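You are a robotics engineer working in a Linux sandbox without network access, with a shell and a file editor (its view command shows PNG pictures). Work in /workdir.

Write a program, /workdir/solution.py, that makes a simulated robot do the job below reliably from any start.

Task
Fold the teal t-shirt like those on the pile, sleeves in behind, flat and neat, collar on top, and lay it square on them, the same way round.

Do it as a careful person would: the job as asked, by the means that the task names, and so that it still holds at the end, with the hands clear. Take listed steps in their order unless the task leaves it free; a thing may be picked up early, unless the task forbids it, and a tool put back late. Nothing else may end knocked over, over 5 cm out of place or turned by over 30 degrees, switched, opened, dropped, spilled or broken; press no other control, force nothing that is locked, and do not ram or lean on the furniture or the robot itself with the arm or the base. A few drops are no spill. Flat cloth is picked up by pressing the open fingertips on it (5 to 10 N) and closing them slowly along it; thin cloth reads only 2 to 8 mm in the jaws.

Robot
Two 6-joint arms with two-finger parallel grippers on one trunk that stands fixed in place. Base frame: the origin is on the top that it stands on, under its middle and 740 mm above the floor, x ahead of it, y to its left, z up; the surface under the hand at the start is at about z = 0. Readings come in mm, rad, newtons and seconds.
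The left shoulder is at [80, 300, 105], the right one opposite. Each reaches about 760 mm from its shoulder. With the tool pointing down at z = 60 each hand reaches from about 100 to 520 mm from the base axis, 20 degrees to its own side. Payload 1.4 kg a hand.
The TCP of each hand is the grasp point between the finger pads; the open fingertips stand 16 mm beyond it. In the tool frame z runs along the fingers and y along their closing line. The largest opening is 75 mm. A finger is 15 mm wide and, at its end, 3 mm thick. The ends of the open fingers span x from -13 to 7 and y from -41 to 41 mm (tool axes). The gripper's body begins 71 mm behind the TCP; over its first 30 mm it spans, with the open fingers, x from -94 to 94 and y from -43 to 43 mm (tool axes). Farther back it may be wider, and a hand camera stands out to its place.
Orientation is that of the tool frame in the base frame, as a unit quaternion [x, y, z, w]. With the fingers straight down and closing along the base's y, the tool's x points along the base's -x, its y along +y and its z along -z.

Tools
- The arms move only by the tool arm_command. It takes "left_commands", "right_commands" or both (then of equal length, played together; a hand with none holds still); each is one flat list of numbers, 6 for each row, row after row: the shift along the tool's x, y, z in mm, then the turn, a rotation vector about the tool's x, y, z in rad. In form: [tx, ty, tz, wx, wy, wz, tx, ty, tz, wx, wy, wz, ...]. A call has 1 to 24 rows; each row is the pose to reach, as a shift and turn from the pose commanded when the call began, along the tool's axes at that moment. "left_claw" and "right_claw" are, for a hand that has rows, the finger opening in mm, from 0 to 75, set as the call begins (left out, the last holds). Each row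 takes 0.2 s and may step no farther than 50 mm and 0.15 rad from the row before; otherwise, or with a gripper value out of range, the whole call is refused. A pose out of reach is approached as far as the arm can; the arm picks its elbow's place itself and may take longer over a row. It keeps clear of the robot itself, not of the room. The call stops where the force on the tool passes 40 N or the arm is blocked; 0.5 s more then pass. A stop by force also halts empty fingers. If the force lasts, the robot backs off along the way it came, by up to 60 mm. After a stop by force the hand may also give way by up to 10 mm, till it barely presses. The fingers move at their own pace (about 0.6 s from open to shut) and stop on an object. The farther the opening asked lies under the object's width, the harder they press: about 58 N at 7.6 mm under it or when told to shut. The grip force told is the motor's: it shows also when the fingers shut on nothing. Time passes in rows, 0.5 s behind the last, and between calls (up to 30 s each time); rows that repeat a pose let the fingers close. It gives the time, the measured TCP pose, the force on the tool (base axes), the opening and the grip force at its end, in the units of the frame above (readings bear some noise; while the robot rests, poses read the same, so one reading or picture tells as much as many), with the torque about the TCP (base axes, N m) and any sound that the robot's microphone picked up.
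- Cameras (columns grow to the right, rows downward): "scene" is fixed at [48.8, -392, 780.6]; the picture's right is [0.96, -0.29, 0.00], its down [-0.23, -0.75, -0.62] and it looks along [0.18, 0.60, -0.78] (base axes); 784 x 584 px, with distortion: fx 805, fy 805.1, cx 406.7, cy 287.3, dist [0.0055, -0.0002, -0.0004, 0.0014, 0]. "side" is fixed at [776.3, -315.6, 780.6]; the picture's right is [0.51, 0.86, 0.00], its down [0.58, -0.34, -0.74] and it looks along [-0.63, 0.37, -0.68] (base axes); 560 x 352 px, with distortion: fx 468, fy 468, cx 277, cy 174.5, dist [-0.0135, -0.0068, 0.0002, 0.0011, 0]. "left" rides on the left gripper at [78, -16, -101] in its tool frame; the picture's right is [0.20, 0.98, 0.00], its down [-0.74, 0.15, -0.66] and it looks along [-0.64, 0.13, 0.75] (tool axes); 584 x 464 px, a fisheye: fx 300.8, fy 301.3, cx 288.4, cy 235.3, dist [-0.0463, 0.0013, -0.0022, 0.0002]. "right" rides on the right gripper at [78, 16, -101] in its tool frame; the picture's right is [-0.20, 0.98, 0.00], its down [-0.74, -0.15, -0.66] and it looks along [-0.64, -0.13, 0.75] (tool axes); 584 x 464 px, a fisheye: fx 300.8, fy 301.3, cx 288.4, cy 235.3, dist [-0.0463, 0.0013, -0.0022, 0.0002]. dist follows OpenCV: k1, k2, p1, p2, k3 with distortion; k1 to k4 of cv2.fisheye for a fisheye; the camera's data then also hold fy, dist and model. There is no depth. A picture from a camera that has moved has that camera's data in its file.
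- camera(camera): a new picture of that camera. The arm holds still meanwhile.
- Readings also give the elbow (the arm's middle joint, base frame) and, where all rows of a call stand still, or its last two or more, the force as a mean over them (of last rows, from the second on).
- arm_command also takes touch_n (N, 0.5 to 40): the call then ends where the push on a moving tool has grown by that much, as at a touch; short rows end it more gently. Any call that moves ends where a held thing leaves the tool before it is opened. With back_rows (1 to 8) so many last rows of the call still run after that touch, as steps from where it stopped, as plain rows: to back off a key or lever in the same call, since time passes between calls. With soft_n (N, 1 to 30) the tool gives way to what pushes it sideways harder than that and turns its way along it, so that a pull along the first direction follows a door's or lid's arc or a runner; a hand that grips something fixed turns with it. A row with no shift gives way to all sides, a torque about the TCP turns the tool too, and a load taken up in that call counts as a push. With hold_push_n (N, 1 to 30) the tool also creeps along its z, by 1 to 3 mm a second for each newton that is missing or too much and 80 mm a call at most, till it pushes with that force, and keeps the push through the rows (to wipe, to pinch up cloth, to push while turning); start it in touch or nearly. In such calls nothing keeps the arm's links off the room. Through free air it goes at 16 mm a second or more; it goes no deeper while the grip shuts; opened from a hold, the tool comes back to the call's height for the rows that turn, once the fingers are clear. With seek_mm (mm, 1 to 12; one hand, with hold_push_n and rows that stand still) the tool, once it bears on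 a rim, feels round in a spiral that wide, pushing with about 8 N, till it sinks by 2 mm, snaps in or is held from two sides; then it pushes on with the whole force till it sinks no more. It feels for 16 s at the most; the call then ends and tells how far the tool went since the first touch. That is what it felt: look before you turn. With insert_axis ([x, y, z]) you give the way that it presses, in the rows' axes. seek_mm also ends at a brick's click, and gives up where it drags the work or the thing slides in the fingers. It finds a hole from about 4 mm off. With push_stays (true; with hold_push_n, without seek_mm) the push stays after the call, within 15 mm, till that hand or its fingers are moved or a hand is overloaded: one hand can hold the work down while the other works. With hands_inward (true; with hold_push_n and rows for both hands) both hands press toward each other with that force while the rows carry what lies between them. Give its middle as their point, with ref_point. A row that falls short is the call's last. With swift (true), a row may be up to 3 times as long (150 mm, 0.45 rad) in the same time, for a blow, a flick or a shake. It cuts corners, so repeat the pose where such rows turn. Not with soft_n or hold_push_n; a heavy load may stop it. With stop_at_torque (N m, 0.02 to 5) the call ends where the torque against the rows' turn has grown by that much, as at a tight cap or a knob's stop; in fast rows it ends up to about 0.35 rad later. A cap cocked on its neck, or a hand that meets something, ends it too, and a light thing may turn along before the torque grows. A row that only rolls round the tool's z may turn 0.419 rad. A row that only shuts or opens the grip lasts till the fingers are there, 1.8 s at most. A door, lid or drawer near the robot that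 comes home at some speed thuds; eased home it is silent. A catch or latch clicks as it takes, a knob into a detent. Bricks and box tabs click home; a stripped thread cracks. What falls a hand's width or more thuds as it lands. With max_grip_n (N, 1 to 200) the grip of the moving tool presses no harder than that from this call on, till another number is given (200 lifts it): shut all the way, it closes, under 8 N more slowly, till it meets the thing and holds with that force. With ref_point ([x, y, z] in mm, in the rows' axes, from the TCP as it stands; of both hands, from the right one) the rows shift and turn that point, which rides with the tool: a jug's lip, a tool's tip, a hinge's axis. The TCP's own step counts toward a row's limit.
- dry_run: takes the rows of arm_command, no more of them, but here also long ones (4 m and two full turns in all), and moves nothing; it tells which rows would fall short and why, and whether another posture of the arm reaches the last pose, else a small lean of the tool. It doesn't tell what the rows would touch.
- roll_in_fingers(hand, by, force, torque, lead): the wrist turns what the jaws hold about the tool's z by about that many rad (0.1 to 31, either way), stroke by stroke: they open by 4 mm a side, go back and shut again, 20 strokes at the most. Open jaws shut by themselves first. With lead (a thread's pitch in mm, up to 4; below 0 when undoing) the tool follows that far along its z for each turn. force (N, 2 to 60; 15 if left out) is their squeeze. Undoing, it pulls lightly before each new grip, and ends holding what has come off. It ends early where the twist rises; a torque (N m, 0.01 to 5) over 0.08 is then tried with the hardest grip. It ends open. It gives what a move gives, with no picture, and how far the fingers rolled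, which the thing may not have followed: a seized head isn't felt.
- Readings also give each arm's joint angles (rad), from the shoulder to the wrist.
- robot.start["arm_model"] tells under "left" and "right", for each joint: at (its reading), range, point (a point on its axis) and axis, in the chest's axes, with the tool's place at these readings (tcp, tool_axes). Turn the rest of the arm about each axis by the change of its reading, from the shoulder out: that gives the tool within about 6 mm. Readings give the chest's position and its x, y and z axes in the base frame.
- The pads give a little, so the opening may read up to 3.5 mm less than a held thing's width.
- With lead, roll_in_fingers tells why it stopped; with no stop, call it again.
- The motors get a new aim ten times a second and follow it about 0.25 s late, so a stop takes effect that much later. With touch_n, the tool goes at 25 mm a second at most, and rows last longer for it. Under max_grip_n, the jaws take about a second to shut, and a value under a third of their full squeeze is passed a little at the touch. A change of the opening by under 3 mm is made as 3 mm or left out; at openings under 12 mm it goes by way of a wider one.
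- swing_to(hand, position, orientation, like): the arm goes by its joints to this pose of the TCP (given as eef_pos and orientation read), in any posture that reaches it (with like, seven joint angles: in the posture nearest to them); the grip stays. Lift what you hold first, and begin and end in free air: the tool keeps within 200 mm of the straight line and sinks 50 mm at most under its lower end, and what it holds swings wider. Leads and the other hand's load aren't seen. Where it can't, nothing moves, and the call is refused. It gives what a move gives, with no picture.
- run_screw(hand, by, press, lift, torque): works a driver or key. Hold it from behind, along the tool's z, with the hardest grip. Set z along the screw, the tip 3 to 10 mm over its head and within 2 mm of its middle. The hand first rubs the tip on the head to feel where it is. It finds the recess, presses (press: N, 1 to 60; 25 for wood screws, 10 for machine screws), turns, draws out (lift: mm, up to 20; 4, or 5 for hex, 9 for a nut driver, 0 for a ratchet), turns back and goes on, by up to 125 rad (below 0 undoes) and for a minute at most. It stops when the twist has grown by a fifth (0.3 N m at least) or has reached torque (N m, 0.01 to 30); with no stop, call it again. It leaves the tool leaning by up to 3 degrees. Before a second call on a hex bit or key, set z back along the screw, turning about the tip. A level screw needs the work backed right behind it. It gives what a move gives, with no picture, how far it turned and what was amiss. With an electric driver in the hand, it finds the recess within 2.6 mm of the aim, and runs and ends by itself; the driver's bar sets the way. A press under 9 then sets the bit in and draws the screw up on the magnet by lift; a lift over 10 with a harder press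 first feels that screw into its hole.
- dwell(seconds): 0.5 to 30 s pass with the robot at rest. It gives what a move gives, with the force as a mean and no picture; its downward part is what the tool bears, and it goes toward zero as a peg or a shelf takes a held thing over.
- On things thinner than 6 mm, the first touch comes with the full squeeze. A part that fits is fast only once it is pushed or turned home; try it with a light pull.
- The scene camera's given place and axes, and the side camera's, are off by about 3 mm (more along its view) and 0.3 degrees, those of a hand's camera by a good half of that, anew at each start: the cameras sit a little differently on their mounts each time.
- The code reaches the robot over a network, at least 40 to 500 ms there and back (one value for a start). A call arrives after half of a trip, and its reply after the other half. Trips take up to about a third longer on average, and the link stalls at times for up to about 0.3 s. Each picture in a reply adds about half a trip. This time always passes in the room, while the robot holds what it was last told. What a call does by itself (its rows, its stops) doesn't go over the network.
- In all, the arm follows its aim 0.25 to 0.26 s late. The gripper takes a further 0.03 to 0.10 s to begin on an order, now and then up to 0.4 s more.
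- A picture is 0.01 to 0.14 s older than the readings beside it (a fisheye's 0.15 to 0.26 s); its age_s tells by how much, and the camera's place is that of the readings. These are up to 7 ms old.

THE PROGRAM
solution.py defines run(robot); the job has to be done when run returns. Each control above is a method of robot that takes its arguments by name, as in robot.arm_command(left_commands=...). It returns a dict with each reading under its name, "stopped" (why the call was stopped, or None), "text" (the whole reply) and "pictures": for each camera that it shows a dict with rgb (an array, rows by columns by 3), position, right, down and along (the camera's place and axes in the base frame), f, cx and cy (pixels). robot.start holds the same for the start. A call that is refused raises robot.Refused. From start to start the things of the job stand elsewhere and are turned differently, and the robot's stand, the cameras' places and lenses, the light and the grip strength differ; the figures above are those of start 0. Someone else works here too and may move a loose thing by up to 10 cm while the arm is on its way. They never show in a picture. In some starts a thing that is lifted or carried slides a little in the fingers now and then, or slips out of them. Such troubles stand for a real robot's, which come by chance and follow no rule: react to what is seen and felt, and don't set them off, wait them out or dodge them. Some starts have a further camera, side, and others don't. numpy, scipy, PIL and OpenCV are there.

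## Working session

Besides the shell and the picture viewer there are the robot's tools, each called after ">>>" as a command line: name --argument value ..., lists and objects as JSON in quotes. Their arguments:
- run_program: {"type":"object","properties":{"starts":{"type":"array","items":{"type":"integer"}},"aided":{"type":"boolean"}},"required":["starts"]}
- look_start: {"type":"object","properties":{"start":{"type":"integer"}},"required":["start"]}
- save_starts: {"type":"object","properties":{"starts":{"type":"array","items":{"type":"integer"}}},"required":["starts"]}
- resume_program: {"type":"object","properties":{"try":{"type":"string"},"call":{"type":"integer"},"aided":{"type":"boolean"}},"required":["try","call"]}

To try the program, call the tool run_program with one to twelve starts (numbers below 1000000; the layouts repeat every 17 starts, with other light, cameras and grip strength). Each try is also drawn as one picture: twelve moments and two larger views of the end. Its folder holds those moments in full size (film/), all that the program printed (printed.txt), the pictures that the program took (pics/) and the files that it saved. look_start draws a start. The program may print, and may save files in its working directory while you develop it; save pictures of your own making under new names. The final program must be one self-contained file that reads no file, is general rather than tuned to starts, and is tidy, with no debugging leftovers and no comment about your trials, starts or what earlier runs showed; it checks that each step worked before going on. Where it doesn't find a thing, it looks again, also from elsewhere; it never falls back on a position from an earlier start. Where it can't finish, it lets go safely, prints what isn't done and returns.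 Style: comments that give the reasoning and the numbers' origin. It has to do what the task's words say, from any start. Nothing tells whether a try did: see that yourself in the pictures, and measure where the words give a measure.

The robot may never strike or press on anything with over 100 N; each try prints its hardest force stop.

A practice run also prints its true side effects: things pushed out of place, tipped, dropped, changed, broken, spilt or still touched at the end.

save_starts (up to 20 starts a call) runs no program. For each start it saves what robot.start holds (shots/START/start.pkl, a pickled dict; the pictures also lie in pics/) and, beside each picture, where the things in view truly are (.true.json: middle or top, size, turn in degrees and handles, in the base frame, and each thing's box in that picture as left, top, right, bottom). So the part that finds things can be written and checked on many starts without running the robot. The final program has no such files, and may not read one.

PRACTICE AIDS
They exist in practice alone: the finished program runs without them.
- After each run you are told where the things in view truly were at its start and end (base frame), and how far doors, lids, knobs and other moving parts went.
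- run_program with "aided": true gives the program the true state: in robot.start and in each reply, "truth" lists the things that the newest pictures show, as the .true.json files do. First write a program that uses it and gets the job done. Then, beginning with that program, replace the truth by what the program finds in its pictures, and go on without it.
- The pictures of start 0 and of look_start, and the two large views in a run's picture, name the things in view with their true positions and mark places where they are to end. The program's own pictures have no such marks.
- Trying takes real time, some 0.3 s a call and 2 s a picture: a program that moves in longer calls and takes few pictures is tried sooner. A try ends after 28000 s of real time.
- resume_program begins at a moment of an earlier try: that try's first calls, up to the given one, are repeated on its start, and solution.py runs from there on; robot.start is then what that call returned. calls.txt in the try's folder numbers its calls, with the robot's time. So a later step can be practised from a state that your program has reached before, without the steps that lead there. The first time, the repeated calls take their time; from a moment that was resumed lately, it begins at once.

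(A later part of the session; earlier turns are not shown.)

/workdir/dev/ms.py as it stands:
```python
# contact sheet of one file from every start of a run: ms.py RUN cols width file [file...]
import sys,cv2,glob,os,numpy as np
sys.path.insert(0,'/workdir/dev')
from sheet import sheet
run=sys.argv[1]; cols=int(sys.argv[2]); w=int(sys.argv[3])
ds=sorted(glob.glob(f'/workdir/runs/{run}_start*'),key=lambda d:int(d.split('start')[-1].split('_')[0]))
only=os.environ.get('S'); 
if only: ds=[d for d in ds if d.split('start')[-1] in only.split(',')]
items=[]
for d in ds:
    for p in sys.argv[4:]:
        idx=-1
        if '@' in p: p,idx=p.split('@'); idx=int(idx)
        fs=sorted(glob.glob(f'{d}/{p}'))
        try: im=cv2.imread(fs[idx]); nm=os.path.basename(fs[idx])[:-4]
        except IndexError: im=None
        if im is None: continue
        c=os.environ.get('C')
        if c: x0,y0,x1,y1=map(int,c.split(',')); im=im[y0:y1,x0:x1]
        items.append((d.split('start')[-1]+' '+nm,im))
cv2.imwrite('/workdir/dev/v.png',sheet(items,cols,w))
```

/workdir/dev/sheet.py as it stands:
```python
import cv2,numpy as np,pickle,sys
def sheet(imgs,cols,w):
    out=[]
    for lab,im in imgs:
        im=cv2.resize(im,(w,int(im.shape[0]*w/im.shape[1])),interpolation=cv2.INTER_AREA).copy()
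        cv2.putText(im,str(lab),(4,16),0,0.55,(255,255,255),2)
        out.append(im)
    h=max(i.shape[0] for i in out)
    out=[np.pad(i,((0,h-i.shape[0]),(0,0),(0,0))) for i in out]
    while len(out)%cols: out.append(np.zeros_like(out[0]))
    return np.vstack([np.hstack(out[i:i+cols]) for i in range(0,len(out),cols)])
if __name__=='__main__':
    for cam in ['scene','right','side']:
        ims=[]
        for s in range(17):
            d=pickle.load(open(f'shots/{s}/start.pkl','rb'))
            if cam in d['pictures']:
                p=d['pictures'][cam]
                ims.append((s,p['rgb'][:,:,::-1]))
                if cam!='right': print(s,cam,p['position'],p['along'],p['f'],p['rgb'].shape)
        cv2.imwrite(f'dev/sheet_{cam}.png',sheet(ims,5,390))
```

>>> run_program --starts '[510,511,515,517,527,528,532,534,544,545,549,551]' --aided true

```text
start 510: the program ran to its end; ended at 119 s after 56 calls; force stops 0; side effects: none; picture: runs/022_start510/film.png
truly, at the start (base frame, mm): teal t-shirt middle [302.0, -14.0, 2.0], its own corners (two of the hem, then the upper outer ends) [[25.0, -83.0, 2.0], [279.0, -299.0, 2.0], [568.0, -90.0, 3.0], [183.0, 236.0, 3.0]], the middle of its top edge [433.0, 140.0, 2.0], 100% lying open; folded yellow t-shirt middle [498.0, -328.0, 31.0], turned -35.0 degrees; folded red t-shirt middle [507.0, -318.0, 10.0], turned -37.0 degrees
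truly, at the end (base frame, mm): teal t-shirt middle [499.0, -322.0, 62.0], its own corners (two of the hem, then the upper outer ends) [[512.0, -237.0, 49.0], [556.0, -294.0, 50.0], [514.0, -252.0, 63.0], [521.0, -302.0, 47.0]], the middle of its top edge [584.0, -243.0, 60.0], 23% lying open; folded yellow t-shirt middle [498.0, -328.0, 31.0], turned -35.0 degrees; folded red t-shirt middle [507.0, -318.0, 10.0], turned -37.0 degrees; starch tin middle [177.0, 559.0, 159.0], turned -45.0 degrees; soap tin middle [85.0, 651.0, 139.0], turned -45.0 degrees

start 511: the program ran to its end; ended at 111 s after 57 calls; force stops 0; side effects: none; picture: runs/022_start511/film.png
truly, at the start (base frame, mm): teal t-shirt middle [342.0, 78.0, 2.0], its own corners (two of the hem, then the upper outer ends) [[134.0, 273.0, 2.0], [91.0, -57.0, 2.0], [423.0, -187.0, 3.0], [489.0, 313.0, 3.0]], the middle of its top edge [543.0, 52.0, 2.0], 100% lying open; folded yellow t-shirt middle [381.0, -321.0, 31.0], turned -107.0 degrees; folded red t-shirt middle [388.0, -331.0, 10.0], turned -109.0 degrees; button tin middle [670.0, -460.0, 146.0], turned -90.0 degrees; starch tin middle [670.0, 520.0, 159.0], turned -90.0 degrees; soap tin middle [670.0, 650.0, 139.0], turned -90.0 degrees
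truly, at the end (base frame, mm): teal t-shirt middle [396.0, -327.0, 63.0], its own corners (two of the hem, then the upper outer ends) [[421.0, -285.0, 43.0], [444.0, -354.0, 60.0], [439.0, -308.0, 55.0], [451.0, -363.0, 54.0]], the middle of its top edge [500.0, -357.0, 38.0], 24% lying open; folded yellow t-shirt middle [381.0, -321.0, 31.0], turned -107.0 degrees; folded red t-shirt middle [388.0, -331.0, 10.0], turned -109.0 degrees; button tin middle [670.0, -460.0, 146.0], turned -90.0 degrees; starch tin middle [670.0, 520.0, 159.0], turned -90.0 degrees

start 515: the program ran to its end; ended at 74 s after 32 calls; force stops 0; side effects: none; picture: runs/022_start515/film.png
truly, at the start (base frame, mm): teal t-shirt middle [387.0, 105.0, 2.0], its own corners (two of the hem, then the upper outer ends) [[193.0, 314.0, 2.0], [127.0, -12.0, 2.0], [449.0, -165.0, 3.0], [550.0, 329.0, 3.0]], the middle of its top edge [586.0, 64.0, 2.0], 100% lying open; folded yellow t-shirt middle [295.0, -350.0, 31.0], turned -98.0 degrees; folded red t-shirt middle [304.0, -365.0, 10.0], turned -101.0 degrees; starch tin middle [670.0, 520.0, 159.0], turned -90.0 degrees; soap tin middle [670.0, 650.0, 139.0], turned -90.0 degrees
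truly, at the end (base frame, mm): teal t-shirt middle [367.0, -57.0, 7.0], its own corners (two of the hem, then the upper outer ends) [[143.0, 10.0, 2.0], [141.0, -46.0, 2.0], [491.0, -13.0, 1.0], [480.0, -115.0, 5.0]], the middle of its top edge [561.0, -87.0, 2.0], 50% lying open; folded yellow t-shirt middle [295.0, -350.0, 31.0], turned -98.0 degrees; folded red t-shirt middle [304.0, -365.0, 10.0], turned -101.0 degrees; button tin middle [670.0, -460.0, 146.0], turned -90.0 degrees

start 517: the program ran to its end; ended at 104 s after 55 calls; force stops 0; side effects: none; picture: runs/022_start517/film.png
truly, at the start (base frame, mm): teal t-shirt middle [353.0, 84.0, 2.0], its own corners (two of the hem, then the upper outer ends) [[89.0, -23.0, 2.0], [364.0, -193.0, 7.0], [628.0, 45.0, 3.0], [202.0, 316.0, 2.0]], the middle of its top edge [462.0, 255.0, 2.0], 100% lying open; folded yellow t-shirt middle [423.0, -302.0, 31.0], turned -16.0 degrees; folded red t-shirt middle [435.0, -297.0, 10.0], turned -18.0 degrees
truly, at the end (base frame, mm): teal t-shirt middle [424.0, -297.0, 58.0], its own corners (two of the hem, then the upper outer ends) [[385.0, -215.0, 47.0], [471.0, -236.0, 43.0], [449.0, -237.0, 44.0], [479.0, -260.0, 64.0]], the middle of its top edge [462.0, -186.0, 50.0], 27% lying open; folded yellow t-shirt middle [423.0, -302.0, 31.0], turned -16.0 degrees; folded red t-shirt middle [435.0, -297.0, 10.0], turned -18.0 degrees; starch tin middle [177.0, 559.0, 159.0], turned -45.0 degrees; soap tin middle [85.0, 651.0, 139.0], turned -45.0 degrees

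start 527: the program ran to its end; ended at 117 s after 56 calls; force stops 0; side effects: none; picture: runs/022_start527/film.png
truly, at the start (base frame, mm): teal t-shirt middle [302.0, -14.0, 2.0], its own corners (two of the hem, then the upper outer ends) [[25.0, -83.0, 2.0], [279.0, -299.0, 2.0], [568.0, -90.0, 3.0], [183.0, 236.0, 3.0]], the middle of its top edge [433.0, 140.0, 2.0], 100% lying open; folded yellow t-shirt middle [498.0, -328.0, 31.0], turned -35.0 degrees; folded red t-shirt middle [507.0, -318.0, 10.0], turned -37.0 degrees; starch tin middle [177.0, 559.0, 159.0], turned -45.0 degrees
truly, at the end (base frame, mm): teal t-shirt middle [497.0, -321.0, 60.0], its own corners (two of the hem, then the upper outer ends) [[531.0, -268.0, 49.0], [527.0, -274.0, 49.0], [495.0, -242.0, 59.0], [547.0, -273.0, 45.0]], the middle of its top edge [576.0, -223.0, 56.0], 25% lying open; folded yellow t-shirt middle [498.0, -328.0, 31.0], turned -35.0 degrees; folded red t-shirt middle [507.0, -318.0, 10.0], turned -37.0 degrees; starch tin middle [177.0, 559.0, 159.0], turned -45.0 degrees

start 528: the program ran to its end; ended at 130 s after 60 calls; force stops 0; side effects: none; picture: runs/022_start528/film.png
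truly, at the start (base frame, mm): teal t-shirt middle [342.0, 78.0, 2.0], its own corners (two of the hem, then the upper outer ends) [[134.0, 273.0, 2.0], [91.0, -57.0, 2.0], [423.0, -187.0, 3.0], [489.0, 313.0, 3.0]], the middle of its top edge [543.0, 52.0, 2.0], 100% lying open; folded yellow t-shirt middle [381.0, -321.0, 31.0], turned -107.0 degrees; folded red t-shirt middle [388.0, -331.0, 10.0], turned -109.0 degrees; button tin middle [670.0, -460.0, 146.0], turned -90.0 degrees; starch tin middle [670.0, 520.0, 159.0], turned -90.0 degrees; soap tin middle [670.0, 650.0, 139.0], turned -90.0 degrees
truly, at the end (base frame, mm): teal t-shirt middle [383.0, -322.0, 59.0], its own corners (two of the hem, then the upper outer ends) [[465.0, -326.0, 51.0], [448.0, -331.0, 53.0], [459.0, -286.0, 64.0], [421.0, -368.0, 60.0]], the middle of its top edge [484.0, -380.0, 40.0], 25% lying open; folded yellow t-shirt middle [381.0, -321.0, 31.0], turned -107.0 degrees; folded red t-shirt middle [388.0, -331.0, 10.0], turned -109.0 degrees; button tin middle [670.0, -460.0, 146.0], turned -90.0 degrees

start 532: the program ran to its end; ended at 109 s after 56 calls; force stops 0; side effects: none; picture: runs/022_start532/film.png
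truly, at the start (base frame, mm): teal t-shirt middle [387.0, 105.0, 2.0], its own corners (two of the hem, then the upper outer ends) [[193.0, 314.0, 2.0], [127.0, -12.0, 2.0], [449.0, -165.0, 3.0], [550.0, 329.0, 3.0]], the middle of its top edge [586.0, 64.0, 2.0], 100% lying open; folded yellow t-shirt middle [295.0, -350.0, 31.0], turned -98.0 degrees; folded red t-shirt middle [304.0, -365.0, 10.0], turned -101.0 degrees; button tin middle [670.0, -460.0, 146.0], turned -90.0 degrees; starch tin middle [670.0, 520.0, 159.0], turned -90.0 degrees; soap tin middle [670.0, 650.0, 139.0], turned -90.0 degrees
truly, at the end (base frame, mm): teal t-shirt middle [296.0, -366.0, 60.0], its own corners (two of the hem, then the upper outer ends) [[360.0, -280.0, 43.0], [369.0, -340.0, 66.0], [371.0, -371.0, 59.0], [339.0, -427.0, 47.0]], the middle of its top edge [400.0, -418.0, 46.0], 26% lying open; folded yellow t-shirt middle [295.0, -350.0, 31.0], turned -98.0 degrees; folded red t-shirt middle [304.0, -365.0, 10.0], turned -101.0 degrees; button tin middle [670.0, -460.0, 146.0], turned -90.0 degrees; starch tin middle [670.0, 520.0, 159.0], turned -90.0 degrees

start 534: the program ran to its end; ended at 96 s after 56 calls; force stops 0; side effects: none; picture: runs/022_start534/film.png
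truly, at the start (base frame, mm): teal t-shirt middle [353.0, 84.0, 2.0], its own corners (two of the hem, then the upper outer ends) [[89.0, -23.0, 2.0], [364.0, -193.0, 7.0], [628.0, 45.0, 3.0], [202.0, 316.0, 2.0]], the middle of its top edge [462.0, 255.0, 2.0], 100% lying open; folded yellow t-shirt middle [423.0, -302.0, 31.0], turned -16.0 degrees; folded red t-shirt middle [435.0, -297.0, 10.0], turned -18.0 degrees; starch tin middle [177.0, 559.0, 159.0], turned -45.0 degrees
truly, at the end (base frame, mm): teal t-shirt middle [425.0, -222.0, 51.0], its own corners (two of the hem, then the upper outer ends) [[430.0, -173.0, 10.0], [452.0, -167.0, 6.0], [429.0, -163.0, 9.0], [478.0, -173.0, 35.0]], the middle of its top edge [431.0, -142.0, 2.0], 23% lying open; folded yellow t-shirt middle [422.0, -308.0, 31.0], turned -15.0 degrees; folded red t-shirt middle [435.0, -301.0, 10.0], turned -18.0 degrees; starch tin middle [177.0, 559.0, 159.0], turned -45.0 degrees; soap tin middle [85.0, 651.0, 139.0], turned -45.0 degrees

start 544: the program ran to its end; ended at 110 s after 63 calls; force stops 0; side effects: none; picture: runs/022_start544/film.png
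truly, at the start (base frame, mm): teal t-shirt middle [302.0, -14.0, 2.0], its own corners (two of the hem, then the upper outer ends) [[25.0, -83.0, 2.0], [279.0, -299.0, 2.0], [568.0, -90.0, 3.0], [183.0, 236.0, 3.0]], the middle of its top edge [433.0, 140.0, 2.0], 100% lying open; folded yellow t-shirt middle [498.0, -328.0, 31.0], turned -35.0 degrees; folded red t-shirt middle [507.0, -318.0, 10.0], turned -37.0 degrees
truly, at the end (base frame, mm): teal t-shirt middle [523.0, -310.0, 61.0], its own corners (two of the hem, then the upper outer ends) [[531.0, -239.0, 43.0], [556.0, -266.0, 59.0], [568.0, -251.0, 43.0], [554.0, -217.0, 45.0]], the middle of its top edge [599.0, -244.0, 61.0], 26% lying open; folded yellow t-shirt middle [498.0, -328.0, 31.0], turned -35.0 degrees; folded red t-shirt middle [507.0, -318.0, 10.0], turned -37.0 degrees; starch tin middle [177.0, 559.0, 159.0], turned -45.0 degrees; soap tin middle [85.0, 651.0, 139.0], turned -45.0 degrees

start 545: the program ran to its end; ended at 141 s after 66 calls; force stops 0; side effects: none; picture: runs/022_start545/film.png
truly, at the start (base frame, mm): teal t-shirt middle [342.0, 78.0, 2.0], its own corners (two of the hem, then the upper outer ends) [[134.0, 273.0, 2.0], [91.0, -57.0, 2.0], [423.0, -187.0, 3.0], [489.0, 313.0, 3.0]], the middle of its top edge [543.0, 52.0, 2.0], 100% lying open; folded yellow t-shirt middle [381.0, -321.0, 31.0], turned -107.0 degrees; folded red t-shirt middle [388.0, -331.0, 10.0], turned -109.0 degrees; button tin middle [670.0, -460.0, 146.0], turned -90.0 degrees; starch tin middle [670.0, 520.0, 159.0], turned -90.0 degrees; soap tin middle [670.0, 650.0, 139.0], turned -90.0 degrees
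truly, at the end (base frame, mm): teal t-shirt middle [427.0, -331.0, 58.0], its own corners (two of the hem, then the upper outer ends) [[476.0, -275.0, 43.0], [433.0, -363.0, 45.0], [463.0, -359.0, 43.0], [537.0, -270.0, 1.0]], the middle of its top edge [451.0, -393.0, 53.0], 28% lying open; folded yellow t-shirt middle [381.0, -321.0, 31.0], turned -107.0 degrees; folded red t-shirt middle [388.0, -331.0, 10.0], turned -109.0 degrees; button tin middle [670.0, -460.0, 146.0], turned -90.0 degrees; starch tin middle [670.0, 520.0, 159.0], turned -90.0 degrees

start 549: the program ran to its end; ended at 65 s after 32 calls; force stops 0; side effects: none; picture: runs/022_start549/film.png
truly, at the start (base frame, mm): teal t-shirt middle [387.0, 105.0, 2.0], its own corners (two of the hem, then the upper outer ends) [[193.0, 314.0, 2.0], [127.0, -12.0, 2.0], [449.0, -165.0, 3.0], [550.0, 329.0, 3.0]], the middle of its top edge [586.0, 64.0, 2.0], 100% lying open; folded yellow t-shirt middle [295.0, -350.0, 31.0], turned -98.0 degrees; folded red t-shirt middle [304.0, -365.0, 10.0], turned -101.0 degrees; button tin middle [670.0, -460.0, 146.0], turned -90.0 degrees; starch tin middle [670.0, 520.0, 159.0], turned -90.0 degrees; soap tin middle [670.0, 650.0, 139.0], turned -90.0 degrees
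truly, at the end (base frame, mm): teal t-shirt middle [365.0, -52.0, 8.0], its own corners (two of the hem, then the upper outer ends) [[142.0, 10.0, 2.0], [135.0, -42.0, 2.0], [497.0, -60.0, 1.0], [482.0, -109.0, 5.0]], the middle of its top edge [559.0, -75.0, 2.0], 50% lying open; folded yellow t-shirt middle [295.0, -350.0, 31.0], turned -98.0 degrees; folded red t-shirt middle [304.0, -365.0, 10.0], turned -101.0 degrees; button tin middle [670.0, -460.0, 146.0], turned -90.0 degrees

start 551: the program ran to its end; ended at 108 s after 60 calls; force stops 0; side effects: none; picture: runs/022_start551/film.png
truly, at the start (base frame, mm): teal t-shirt middle [353.0, 84.0, 2.0], its own corners (two of the hem, then the upper outer ends) [[89.0, -23.0, 2.0], [364.0, -193.0, 7.0], [628.0, 45.0, 3.0], [202.0, 316.0, 2.0]], the middle of its top edge [462.0, 255.0, 2.0], 100% lying open; folded yellow t-shirt middle [423.0, -302.0, 31.0], turned -16.0 degrees; folded red t-shirt middle [435.0, -297.0, 10.0], turned -18.0 degrees; starch tin middle [177.0, 559.0, 159.0], turned -45.0 degrees
truly, at the end (base frame, mm): teal t-shirt middle [424.0, -290.0, 59.0], its own corners (two of the hem, then the upper outer ends) [[427.0, -225.0, 57.0], [473.0, -242.0, 50.0], [467.0, -219.0, 42.0], [477.0, -247.0, 71.0]], the middle of its top edge [424.0, -177.0, 36.0], 28% lying open; folded yellow t-shirt middle [423.0, -302.0, 31.0], turned -16.0 degrees; folded red t-shirt middle [435.0, -297.0, 10.0], turned -18.0 degrees; starch tin middle [177.0, 559.0, 159.0], turned -45.0 degrees; soap tin middle [85.0, 651.0, 139.0], turned -45.0 degrees
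```

```bash
cd /workdir; cat > dev/sum.sh <<'E'
cd /workdir; for d in runs/$1_start*; do n=${d##*start}; echo "== $n L$((n%17)) $(grep variant $d/log.txt) $(grep sides $d/log.txt | sed 's/np.float64//;s/([0-9.]*)//') $(grep '  strip' $d/log.txt | sed 's/.*deg)//') gaps $(sed -n '/^single/,$p' $d/log.txt | grep -E 'shut' | sed 's/.*\], //;s/, np.*//' | tr '\n' ' ') $(grep held $d/log.txt) $(grep -o "'pitch.*'lean" $d/log.txt | tr -d "'" | sed 's/, lean//') $(grep 'own end' $d/log.txt | grep -o 'top [0-9]*')"; grep -E "cut short|gave" $d/log.txt; done
E
sh dev/sum.sh 022; cd dev; S=510,511,517,527,528,532,534,544,545,551 python3 ms.py 022 5 380 end.png 'pics/*scene.png@-1'
```

```text
== 510 L0 variant 0 sides (, 1, (124, -163, 49.8 deg), 40, 0)  83.8 85.7 87.2 gaps 7.8 6.5    held 6.0 pitch: 9, skew: 0 top 91
== 511 L1 variant 0 sides (, -1, (95, -10, -7.6 deg), 120, 0)  82.0 90.0 90.5 gaps 4.7 4.3    held 4.2 pitch: 9, skew: 0 top 97
== 515 L5 variant 0 sides (, -1, (128, -11, -11.2 deg), 160, 0)  88.1 86.0 81.4 gaps    
gave up no plan
== 517 L7 variant 0 sides (, -1, (230, -111, 57.6 deg), 0, 0)  78.6 85.2 87.2 gaps 5.1 5.0    held 5.0 pitch: 18, skew: 8 top 84
== 527 L0 variant 1 sides (, 1, (120, -162, 49.6 deg), 40, 0)  81.7 85.8 89.1 gaps 7.8 6.2    held 6.2 pitch: 9, skew: 0 top 89
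== 528 L1 variant 1 sides (, -1, (100, -8, 2.4 deg), 80, 10)  85.8 79.9 85.7 gaps 6.9 6.2    held 6.0 pitch: 9, skew: 0
pitch: 0, skew: 0
pitch: 18, skew: 0 top 86
cut short: None ['left hand out of reach, approached as far as the arm can: row 3 (row 3: the arm would meet the other arm; short by 10.0 mm and 0.0 rad)']
cut short: None ['right hand out of reach, approached as far as the arm can: row 2 (row 2: the arm would meet the other arm; short by 3.0 mm and 0.07 rad)']
cut short: None ['right hand out of reach, approached as far as the arm can: row 10 (row 10: the arm would meet the other arm; short by 28.0 mm and 0.122 rad)']
== 532 L5 variant 1 sides (, -1, (130, -10, -11.5 deg), 160, 0)  81.0 89.5 84.8 gaps 4.3 6.1    held 6.1 pitch: -18, skew: 24 top 99
== 534 L7 variant 1 sides (, -1, (227, -108, 57.5 deg), 0, 0)  75.1 82.6 92.6 gaps 7.0 6.3    held 6.1 pitch: 9, skew: 0 top 80
cut short: None ['right hand out of reach, approached as far as the arm can: row 10 (row 10: the arm would meet the other arm; short by 5.0 mm and 0.017 rad)']
== 544 L0 variant 2 sides (, 1, (119, -163, 49.7 deg), 40, 0)  86.4 89.5 90.9 gaps 3.9 3.6 3.6    held 3.6 pitch: 9, skew: 0
pitch: 0, skew: 0 top 95
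cut short: None ['right hand out of reach, approached as far as the arm can: row 23 (row 23: the arm would meet the other arm; short by 8.0 mm and 0.14 rad)']
== 545 L1 variant 2 sides (, -1, (95, -9, -7.5 deg), 120, 0)  92.1 90.9 88.3 gaps 4.2 5.3 4.2    held 4.2 pitch: 9, skew: 0
pitch: 0, skew: 0
pitch: 18, skew: 0 top 91
== 549 L5 variant 2 sides (, -1, (129, -9, -11.6 deg), 160, 0)  87.6 86.3 82.8 gaps    
gave up no plan
== 551 L7 variant 2 sides (, -1, (227, -110, 57.7 deg), 0, 0)  87.9 85.4 90.1 gaps 3.6 4.1 4.3    held 4.2 pitch: 9, skew: 0 top 83
```

View /workdir/dev/v.png

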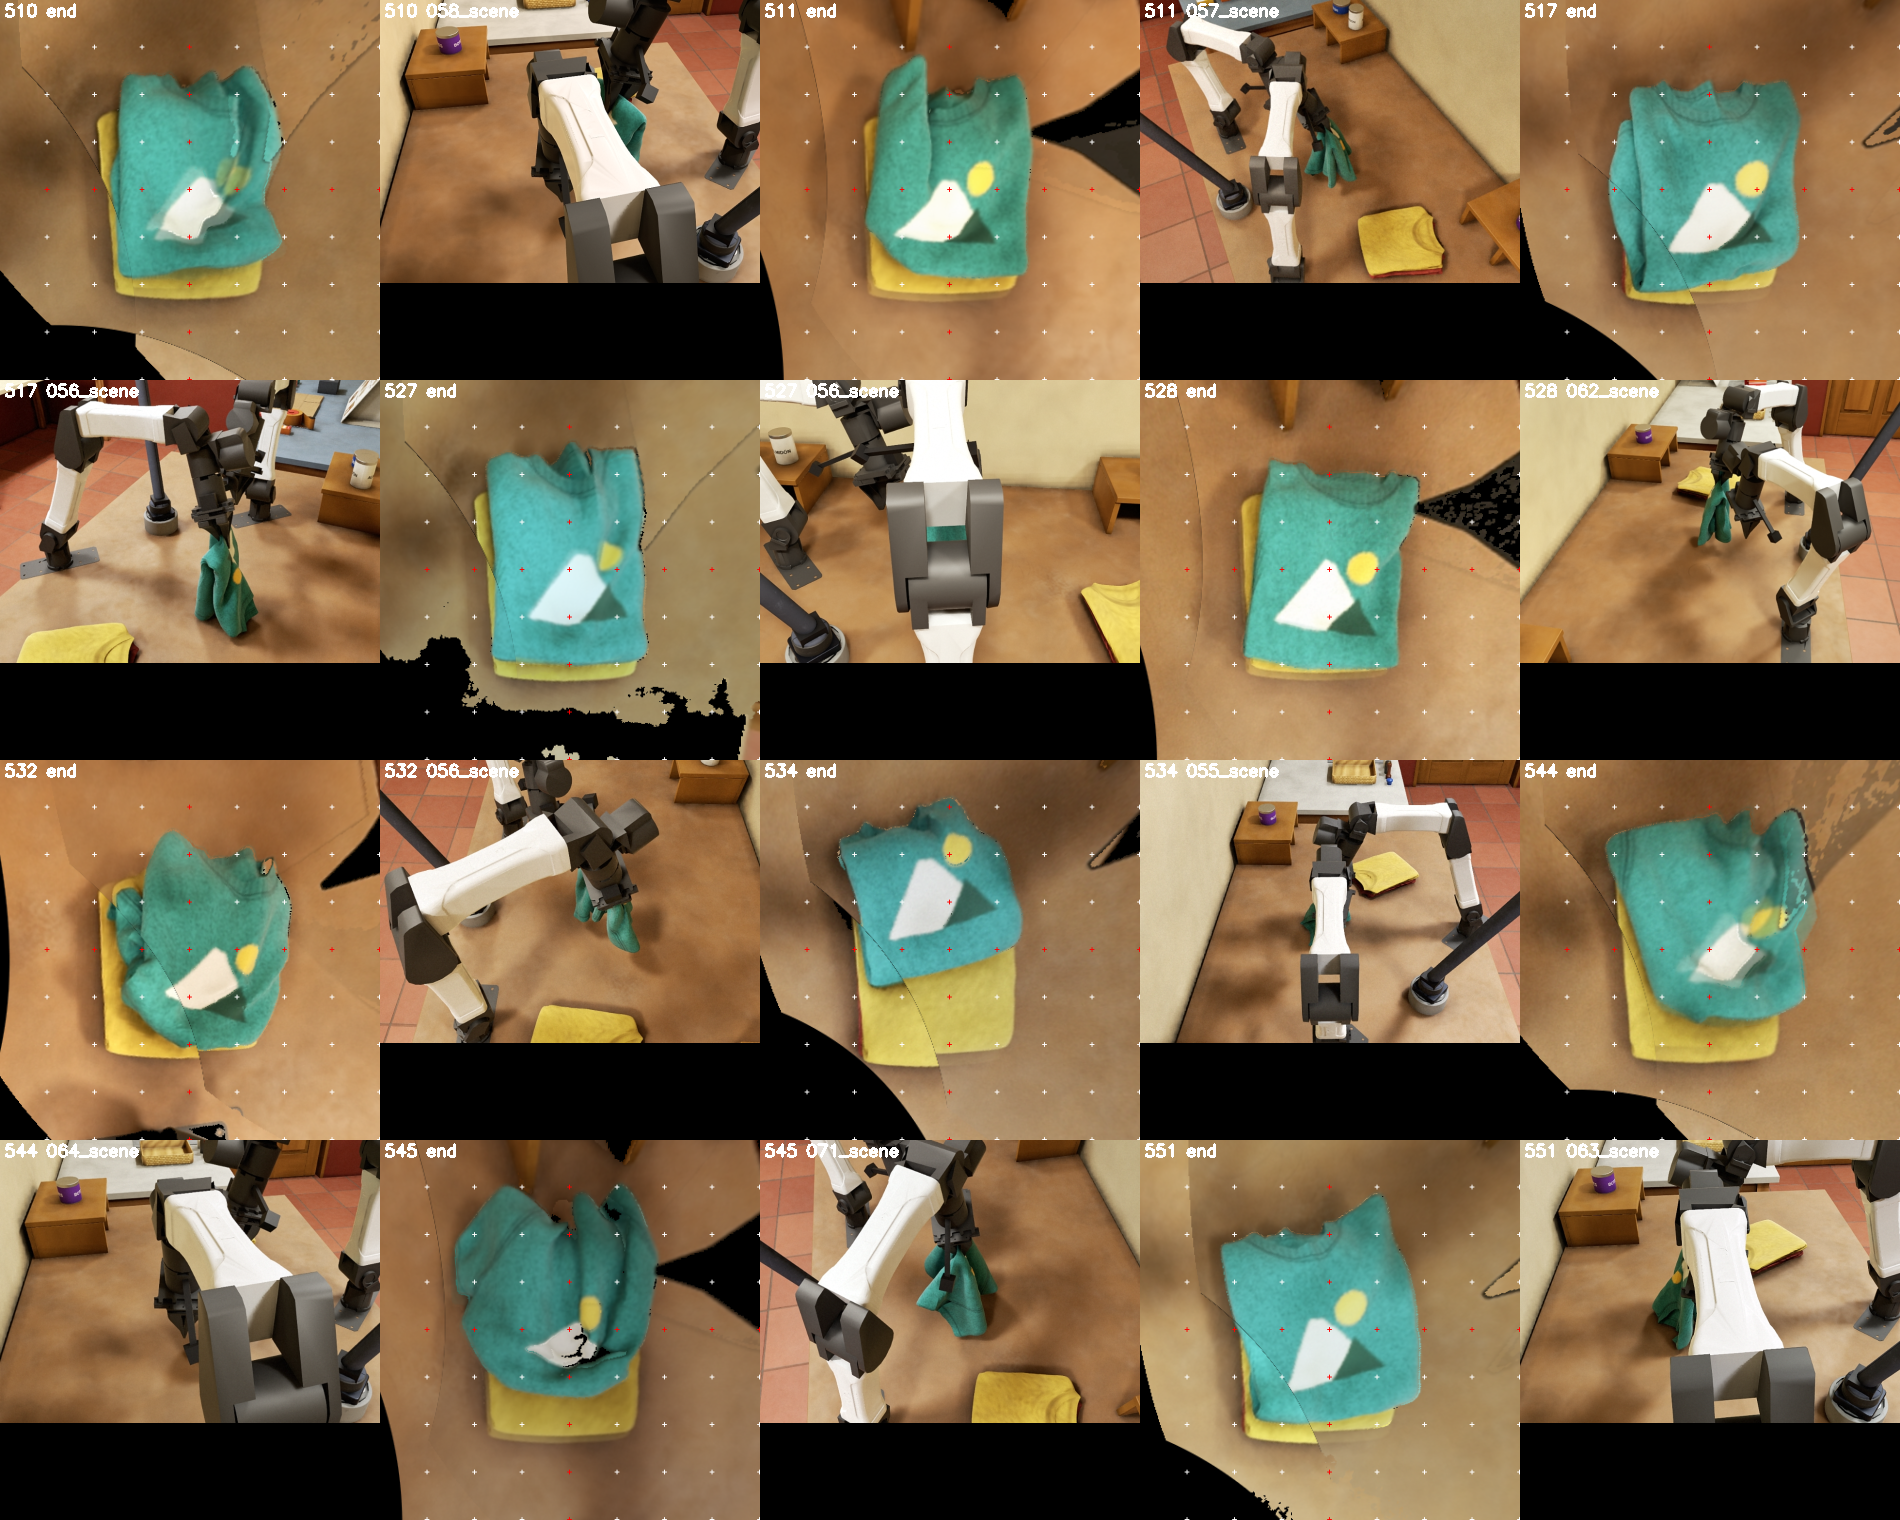

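```bash
cd /workdir/dev; S=510,511,528,544,545,551 python3 ms.py 022 4 480 'pics/*right.png@-4' 'pics/*right.png@-3'
```

```text
(no output)
```

View /workdir/dev/v.png

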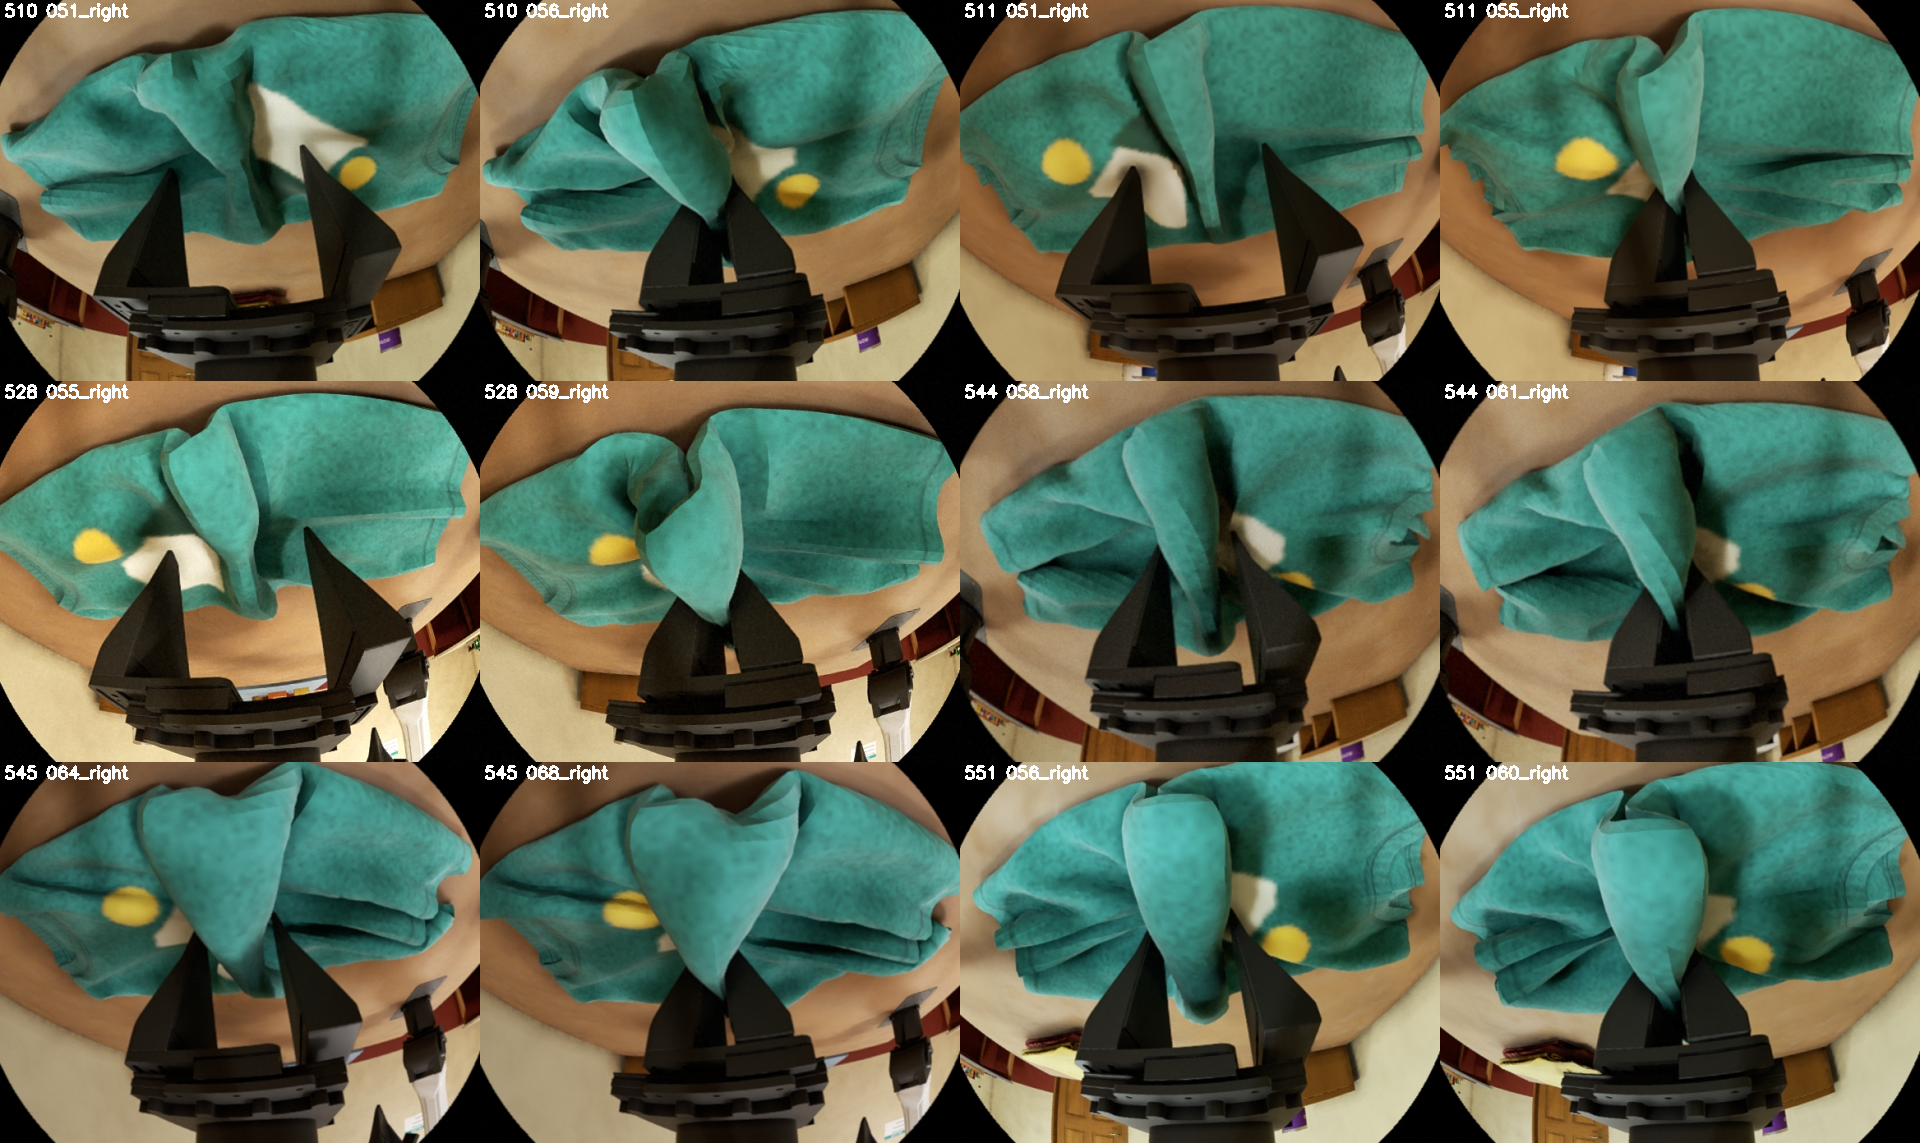

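```bash
cd /workdir/dev; cat rmock.py; tail -25 ../runs/016_start*/solution.py | cut -c1-220; ls -d ../runs/01[3-6]*; for n in 408 415 417 425 459; do echo $n; sed -n '28,38p' ../runs/021_start$n/calls.txt | tr '\n' ';'; echo; done;  for n in 340 341 344 345 347 349; do echo $n; sed -n '28,38p' ../runs/020_start$n/calls.txt | tr '\n' ';'; echo; done
```

```text
import os,sys,pickle,numpy as np
sys.path.insert(0,'/workdir/dev')
from mock import *
src=open('/workdir/solution.py').read()
for n in map(int,sys.argv[2:]):
    d=f'/tmp/{sys.argv[1]}_start{n}'; os.makedirs(d,exist_ok=True); os.chdir(d)
    G={}; exec(compile(src,'solution.py','exec'),G); m=Mock(n,G); patch(G,n); m.start['clock']=0; G['run'](m); sys.stdout.flush(); sys.stdout=sys.__stdout__
    print(open('log.txt').read(),m.clock)
    for side in (-1,1):
        bot.travel({'right':vantage(a,np.array([pile.at(x,y,52) for x,y in ((-125,-105),(125,105),(0,0),(125*side,-105*side),(125*side,0),(0,-105*side))]),150),'left':bot.arms['left'].park},claws={'right':0}); views.appe
    keep('end',views); tr(bot,pile,'end'); cv2.imwrite('end.png',topdown(views,pile,(-200,200),(-200,200),60))
    e,h=packet(rim_points(views,55),pile.moved(-329),215); note('RESULT',pile.local(e.origin),np.degrees(e.yaw-pile.yaw),2*h,bot.reply['clock'])
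def carry(bot,g,pile,depth=20,opening=60,tilt=12,Z=275):
    a=bot.arms['right']; turn=wrap(pile.yaw-g.yaw); u0=-114+depth
    C=[np.r_[g.at(u0,0,10),0],np.r_[g.at(u0,0,35),0],np.r_[g.at(u0+30,0,130),0],np.r_[g.at(u0+90,0,220),0],np.r_[g.at(u0+90,0,Z),0],
       np.r_[pile.at(115,0,Z),turn],np.r_[pile.at(112,0,250),turn],np.r_[pile.at(-85,0,72),turn],np.r_[pile.at(-103,0,60),turn]]
    W=dense(C,30); best=None
    for flip in (-1,1):
        R=rot(rad(tilt)*np.cross(g.u,UP))@tool(g.yaw+flip*np.pi/2)
        axes,lean,ok=a.leaned(W[:,:3],rot(W[:,3:]*UP)@R); q=a.solve((W[:,:3],axes))
        note('flip',flip,ok,np.degrees(lean[[0,-1]]),np.degrees(lean.max()),np.degrees(q[[0,-1],5]))
        if ok and (best is None or lean[0]<best[0]): best=lean[0],axes
    way=Way(a,W[:,:3],best[1],None,0); bot.travel({'left':bot.arms['left'].park})
    approach(bot,[[way]],opening); pinch(bot,[way],8)
    L=bot.arms['left']; i=1
    for c in (C[4],C[5],(C[6]+C[7])/2,C[-1]):
        j=int(np.argmin(length(W[:,:3]-c[:3])))+1; bot.move({'right':way.poses[i:j]},step=30); i=j
        [bot.look(c) for c in bot.fixed]; tr(bot,pile,'tow'); note('   at',(a.pose[0]-way.poses[j-1][0]).round(),a.gap)
    bot.hold(['right'],1,claws={'right':28}); p,R=way.poses[-1]; bot.move({'right':[(p-20*R[:,2],R),a.eased((p-50*R[:,2]+30*UP,R))]})
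    final(bot,pile)
def run(robot):
    bot,k=resume(robot,'012'); n=variant(); L=LAY[n%17]; pile=Frame(L[2],rad(L[3]))
    o,y,h=pickle.load(open('/workdir/runs/012_start%d/g.pkl'%n,'rb')); carry(bot,Frame(o,y),pile)
../runs/013_start61
../runs/014_start61
../runs/015_start61
../runs/016_start38
408
28 57.5 s arm_command;29 57.6 s camera;30 62.3 s arm_command;31 62.5 s camera;32 63.9 s arm_command;33 69.3 s arm_command;34 69.5 s dry_run;35 71.4 s arm_command;36 74.1 s arm_command;37 77.4 s arm_command;38 77.6 s camera;
415
28 57.8 s arm_command;29 58.0 s camera;30 61.5 s arm_command;31 61.7 s camera;32 62.9 s arm_command;33 67.2 s arm_command;34 67.4 s dry_run;35 69.3 s arm_command;36 72.4 s arm_command;37 75.7 s arm_command;38 75.9 s camera;
417
28 66.0 s arm_command;29 66.4 s camera;30 70.5 s arm_command;31 70.8 s camera;32 72.3 s arm_command;33 74.1 s arm_command;34 74.5 s dry_run;35 76.5 s arm_command;36 82.3 s arm_command;37 85.8 s arm_command;38 86.1 s camera;
425
28 57.7 s arm_command;29 57.8 s camera;30 62.4 s arm_command;31 62.6 s camera;32 63.8 s arm_command;33 69.0 s arm_command;34 69.2 s dry_run;35 71.0 s arm_command;36 76.7 s arm_command;37 80.0 s arm_command;38 80.1 s camera;
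459
28 63.1 s arm_command;29 63.3 s camera;30 68.0 s arm_command;31 68.2 s camera;32 69.5 s arm_command;33 75.1 s arm_command;34 75.3 s dry_run;35 77.2 s arm_command;36 80.0 s arm_command;37 83.3 s arm_command;38 83.6 s camera;
340
28 57.4 s arm_command;29 57.5 s camera;30 60.3 s arm_command;31 60.4 s camera;32 61.8 s arm_command;33 65.1 s arm_command;34 65.2 s dry_run;35 67.2 s arm_command;36 72.9 s arm_command;37 76.5 s arm_command;38 76.7 s camera;
341
28 58.7 s arm_command;29 58.8 s camera;30 62.3 s arm_command;31 62.4 s camera;32 63.8 s arm_command;33 65.8 s arm_command;34 65.8 s dry_run;35 67.6 s arm_command;36 73.2 s arm_command;37 77.4 s arm_command;38 77.5 s camera;
344
28 61.5 s arm_command;29 61.6 s camera;30 66.3 s arm_command;31 66.4 s camera;32 67.6 s arm_command;33 73.4 s arm_command;34 74.2 s arm_command;35 74.4 s dry_run;36 76.2 s arm_command;37 81.9 s arm_command;38 85.5 s arm_command;
345
28 63.6 s arm_command;29 63.9 s camera;30 67.8 s arm_command;31 68.0 s camera;32 69.6 s arm_command;33 71.7 s arm_command;34 72.0 s dry_run;35 74.0 s arm_command;36 76.4 s arm_command;37 80.8 s arm_command;38 81.1 s camera;
347
28 53.4 s arm_command;29 53.6 s camera;30 55.7 s arm_command;31 55.9 s camera;32 57.3 s arm_command;33 59.3 s arm_command;34 59.5 s dry_run;35 61.4 s arm_command;36 63.7 s arm_command;37 67.4 s arm_command;38 67.6 s camera;
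349
28 57.4 s arm_command;29 57.6 s camera;30 61.3 s arm_command;31 61.5 s camera;32 62.8 s arm_command;33 68.0 s arm_command;34 68.3 s dry_run;35 70.2 s arm_command;36 75.9 s arm_command;37 79.6 s arm_command;38 79.8 s camera;
```

```bash
cd /workdir/dev; grep -n -A14 "^def resume" ../runs/016_start38/solution.py | cut -c1-240; cat ../runs/016_start38/calls.txt | head -8
```

```text
766:def resume(robot,run):
767-    import sys; sys.stdout=open('log.txt','w')
768-    bot=Robot(Resumed(robot,variant()))
769-    for h,e in pickle.load(open('/workdir/runs/%s_start%d/err.pkl'%(run,variant()),'rb')).items():
770-        a=bot.arms[h]; a.error=e; a.read(robot.start); a.aim=a.reading
771-    return bot,int(os.getcwd().split('/')[-1][:3])
772-def fold_seen(bot,f,ends,out,profile,opening,stops,**k):
773-    plan=approach(bot,pairs(bot.arms,*fold_tracks(ends,out,profile,**k)),opening); pinch(bot,plan)
774-    P=np.array([p[0] for p in plan[0].poses]); sz=np.c_[(P-P[0])@out,P[:,2]]; i=1
775-    for j in [int(np.argmin(length(sz-np.array(profile[s][:2]))))+1 for s in stops]+[-2]:
776-        bot.move({w.arm.name:w.poses[i:j] for w in plan},step=30); i=j; [bot.look(c) for c in bot.fixed]; tr(bot,f,str(sz[j-1].round()))
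777-    bot.hold(HANDS,1,claws={h:25 for h in HANDS}); bot.move({w.arm.name:w.poses[-2:] for w in plan},step=30)
778-
779-def final(bot,pile):
780-    a=bot.arms['right']; views=[]
1 2.2 s arm_command
2 2.4 s camera
3 2.7 s camera
4 4.8 s arm_command
5 5.0 s camera
6 5.3 s camera
7 7.4 s arm_command
8 7.5 s camera
```

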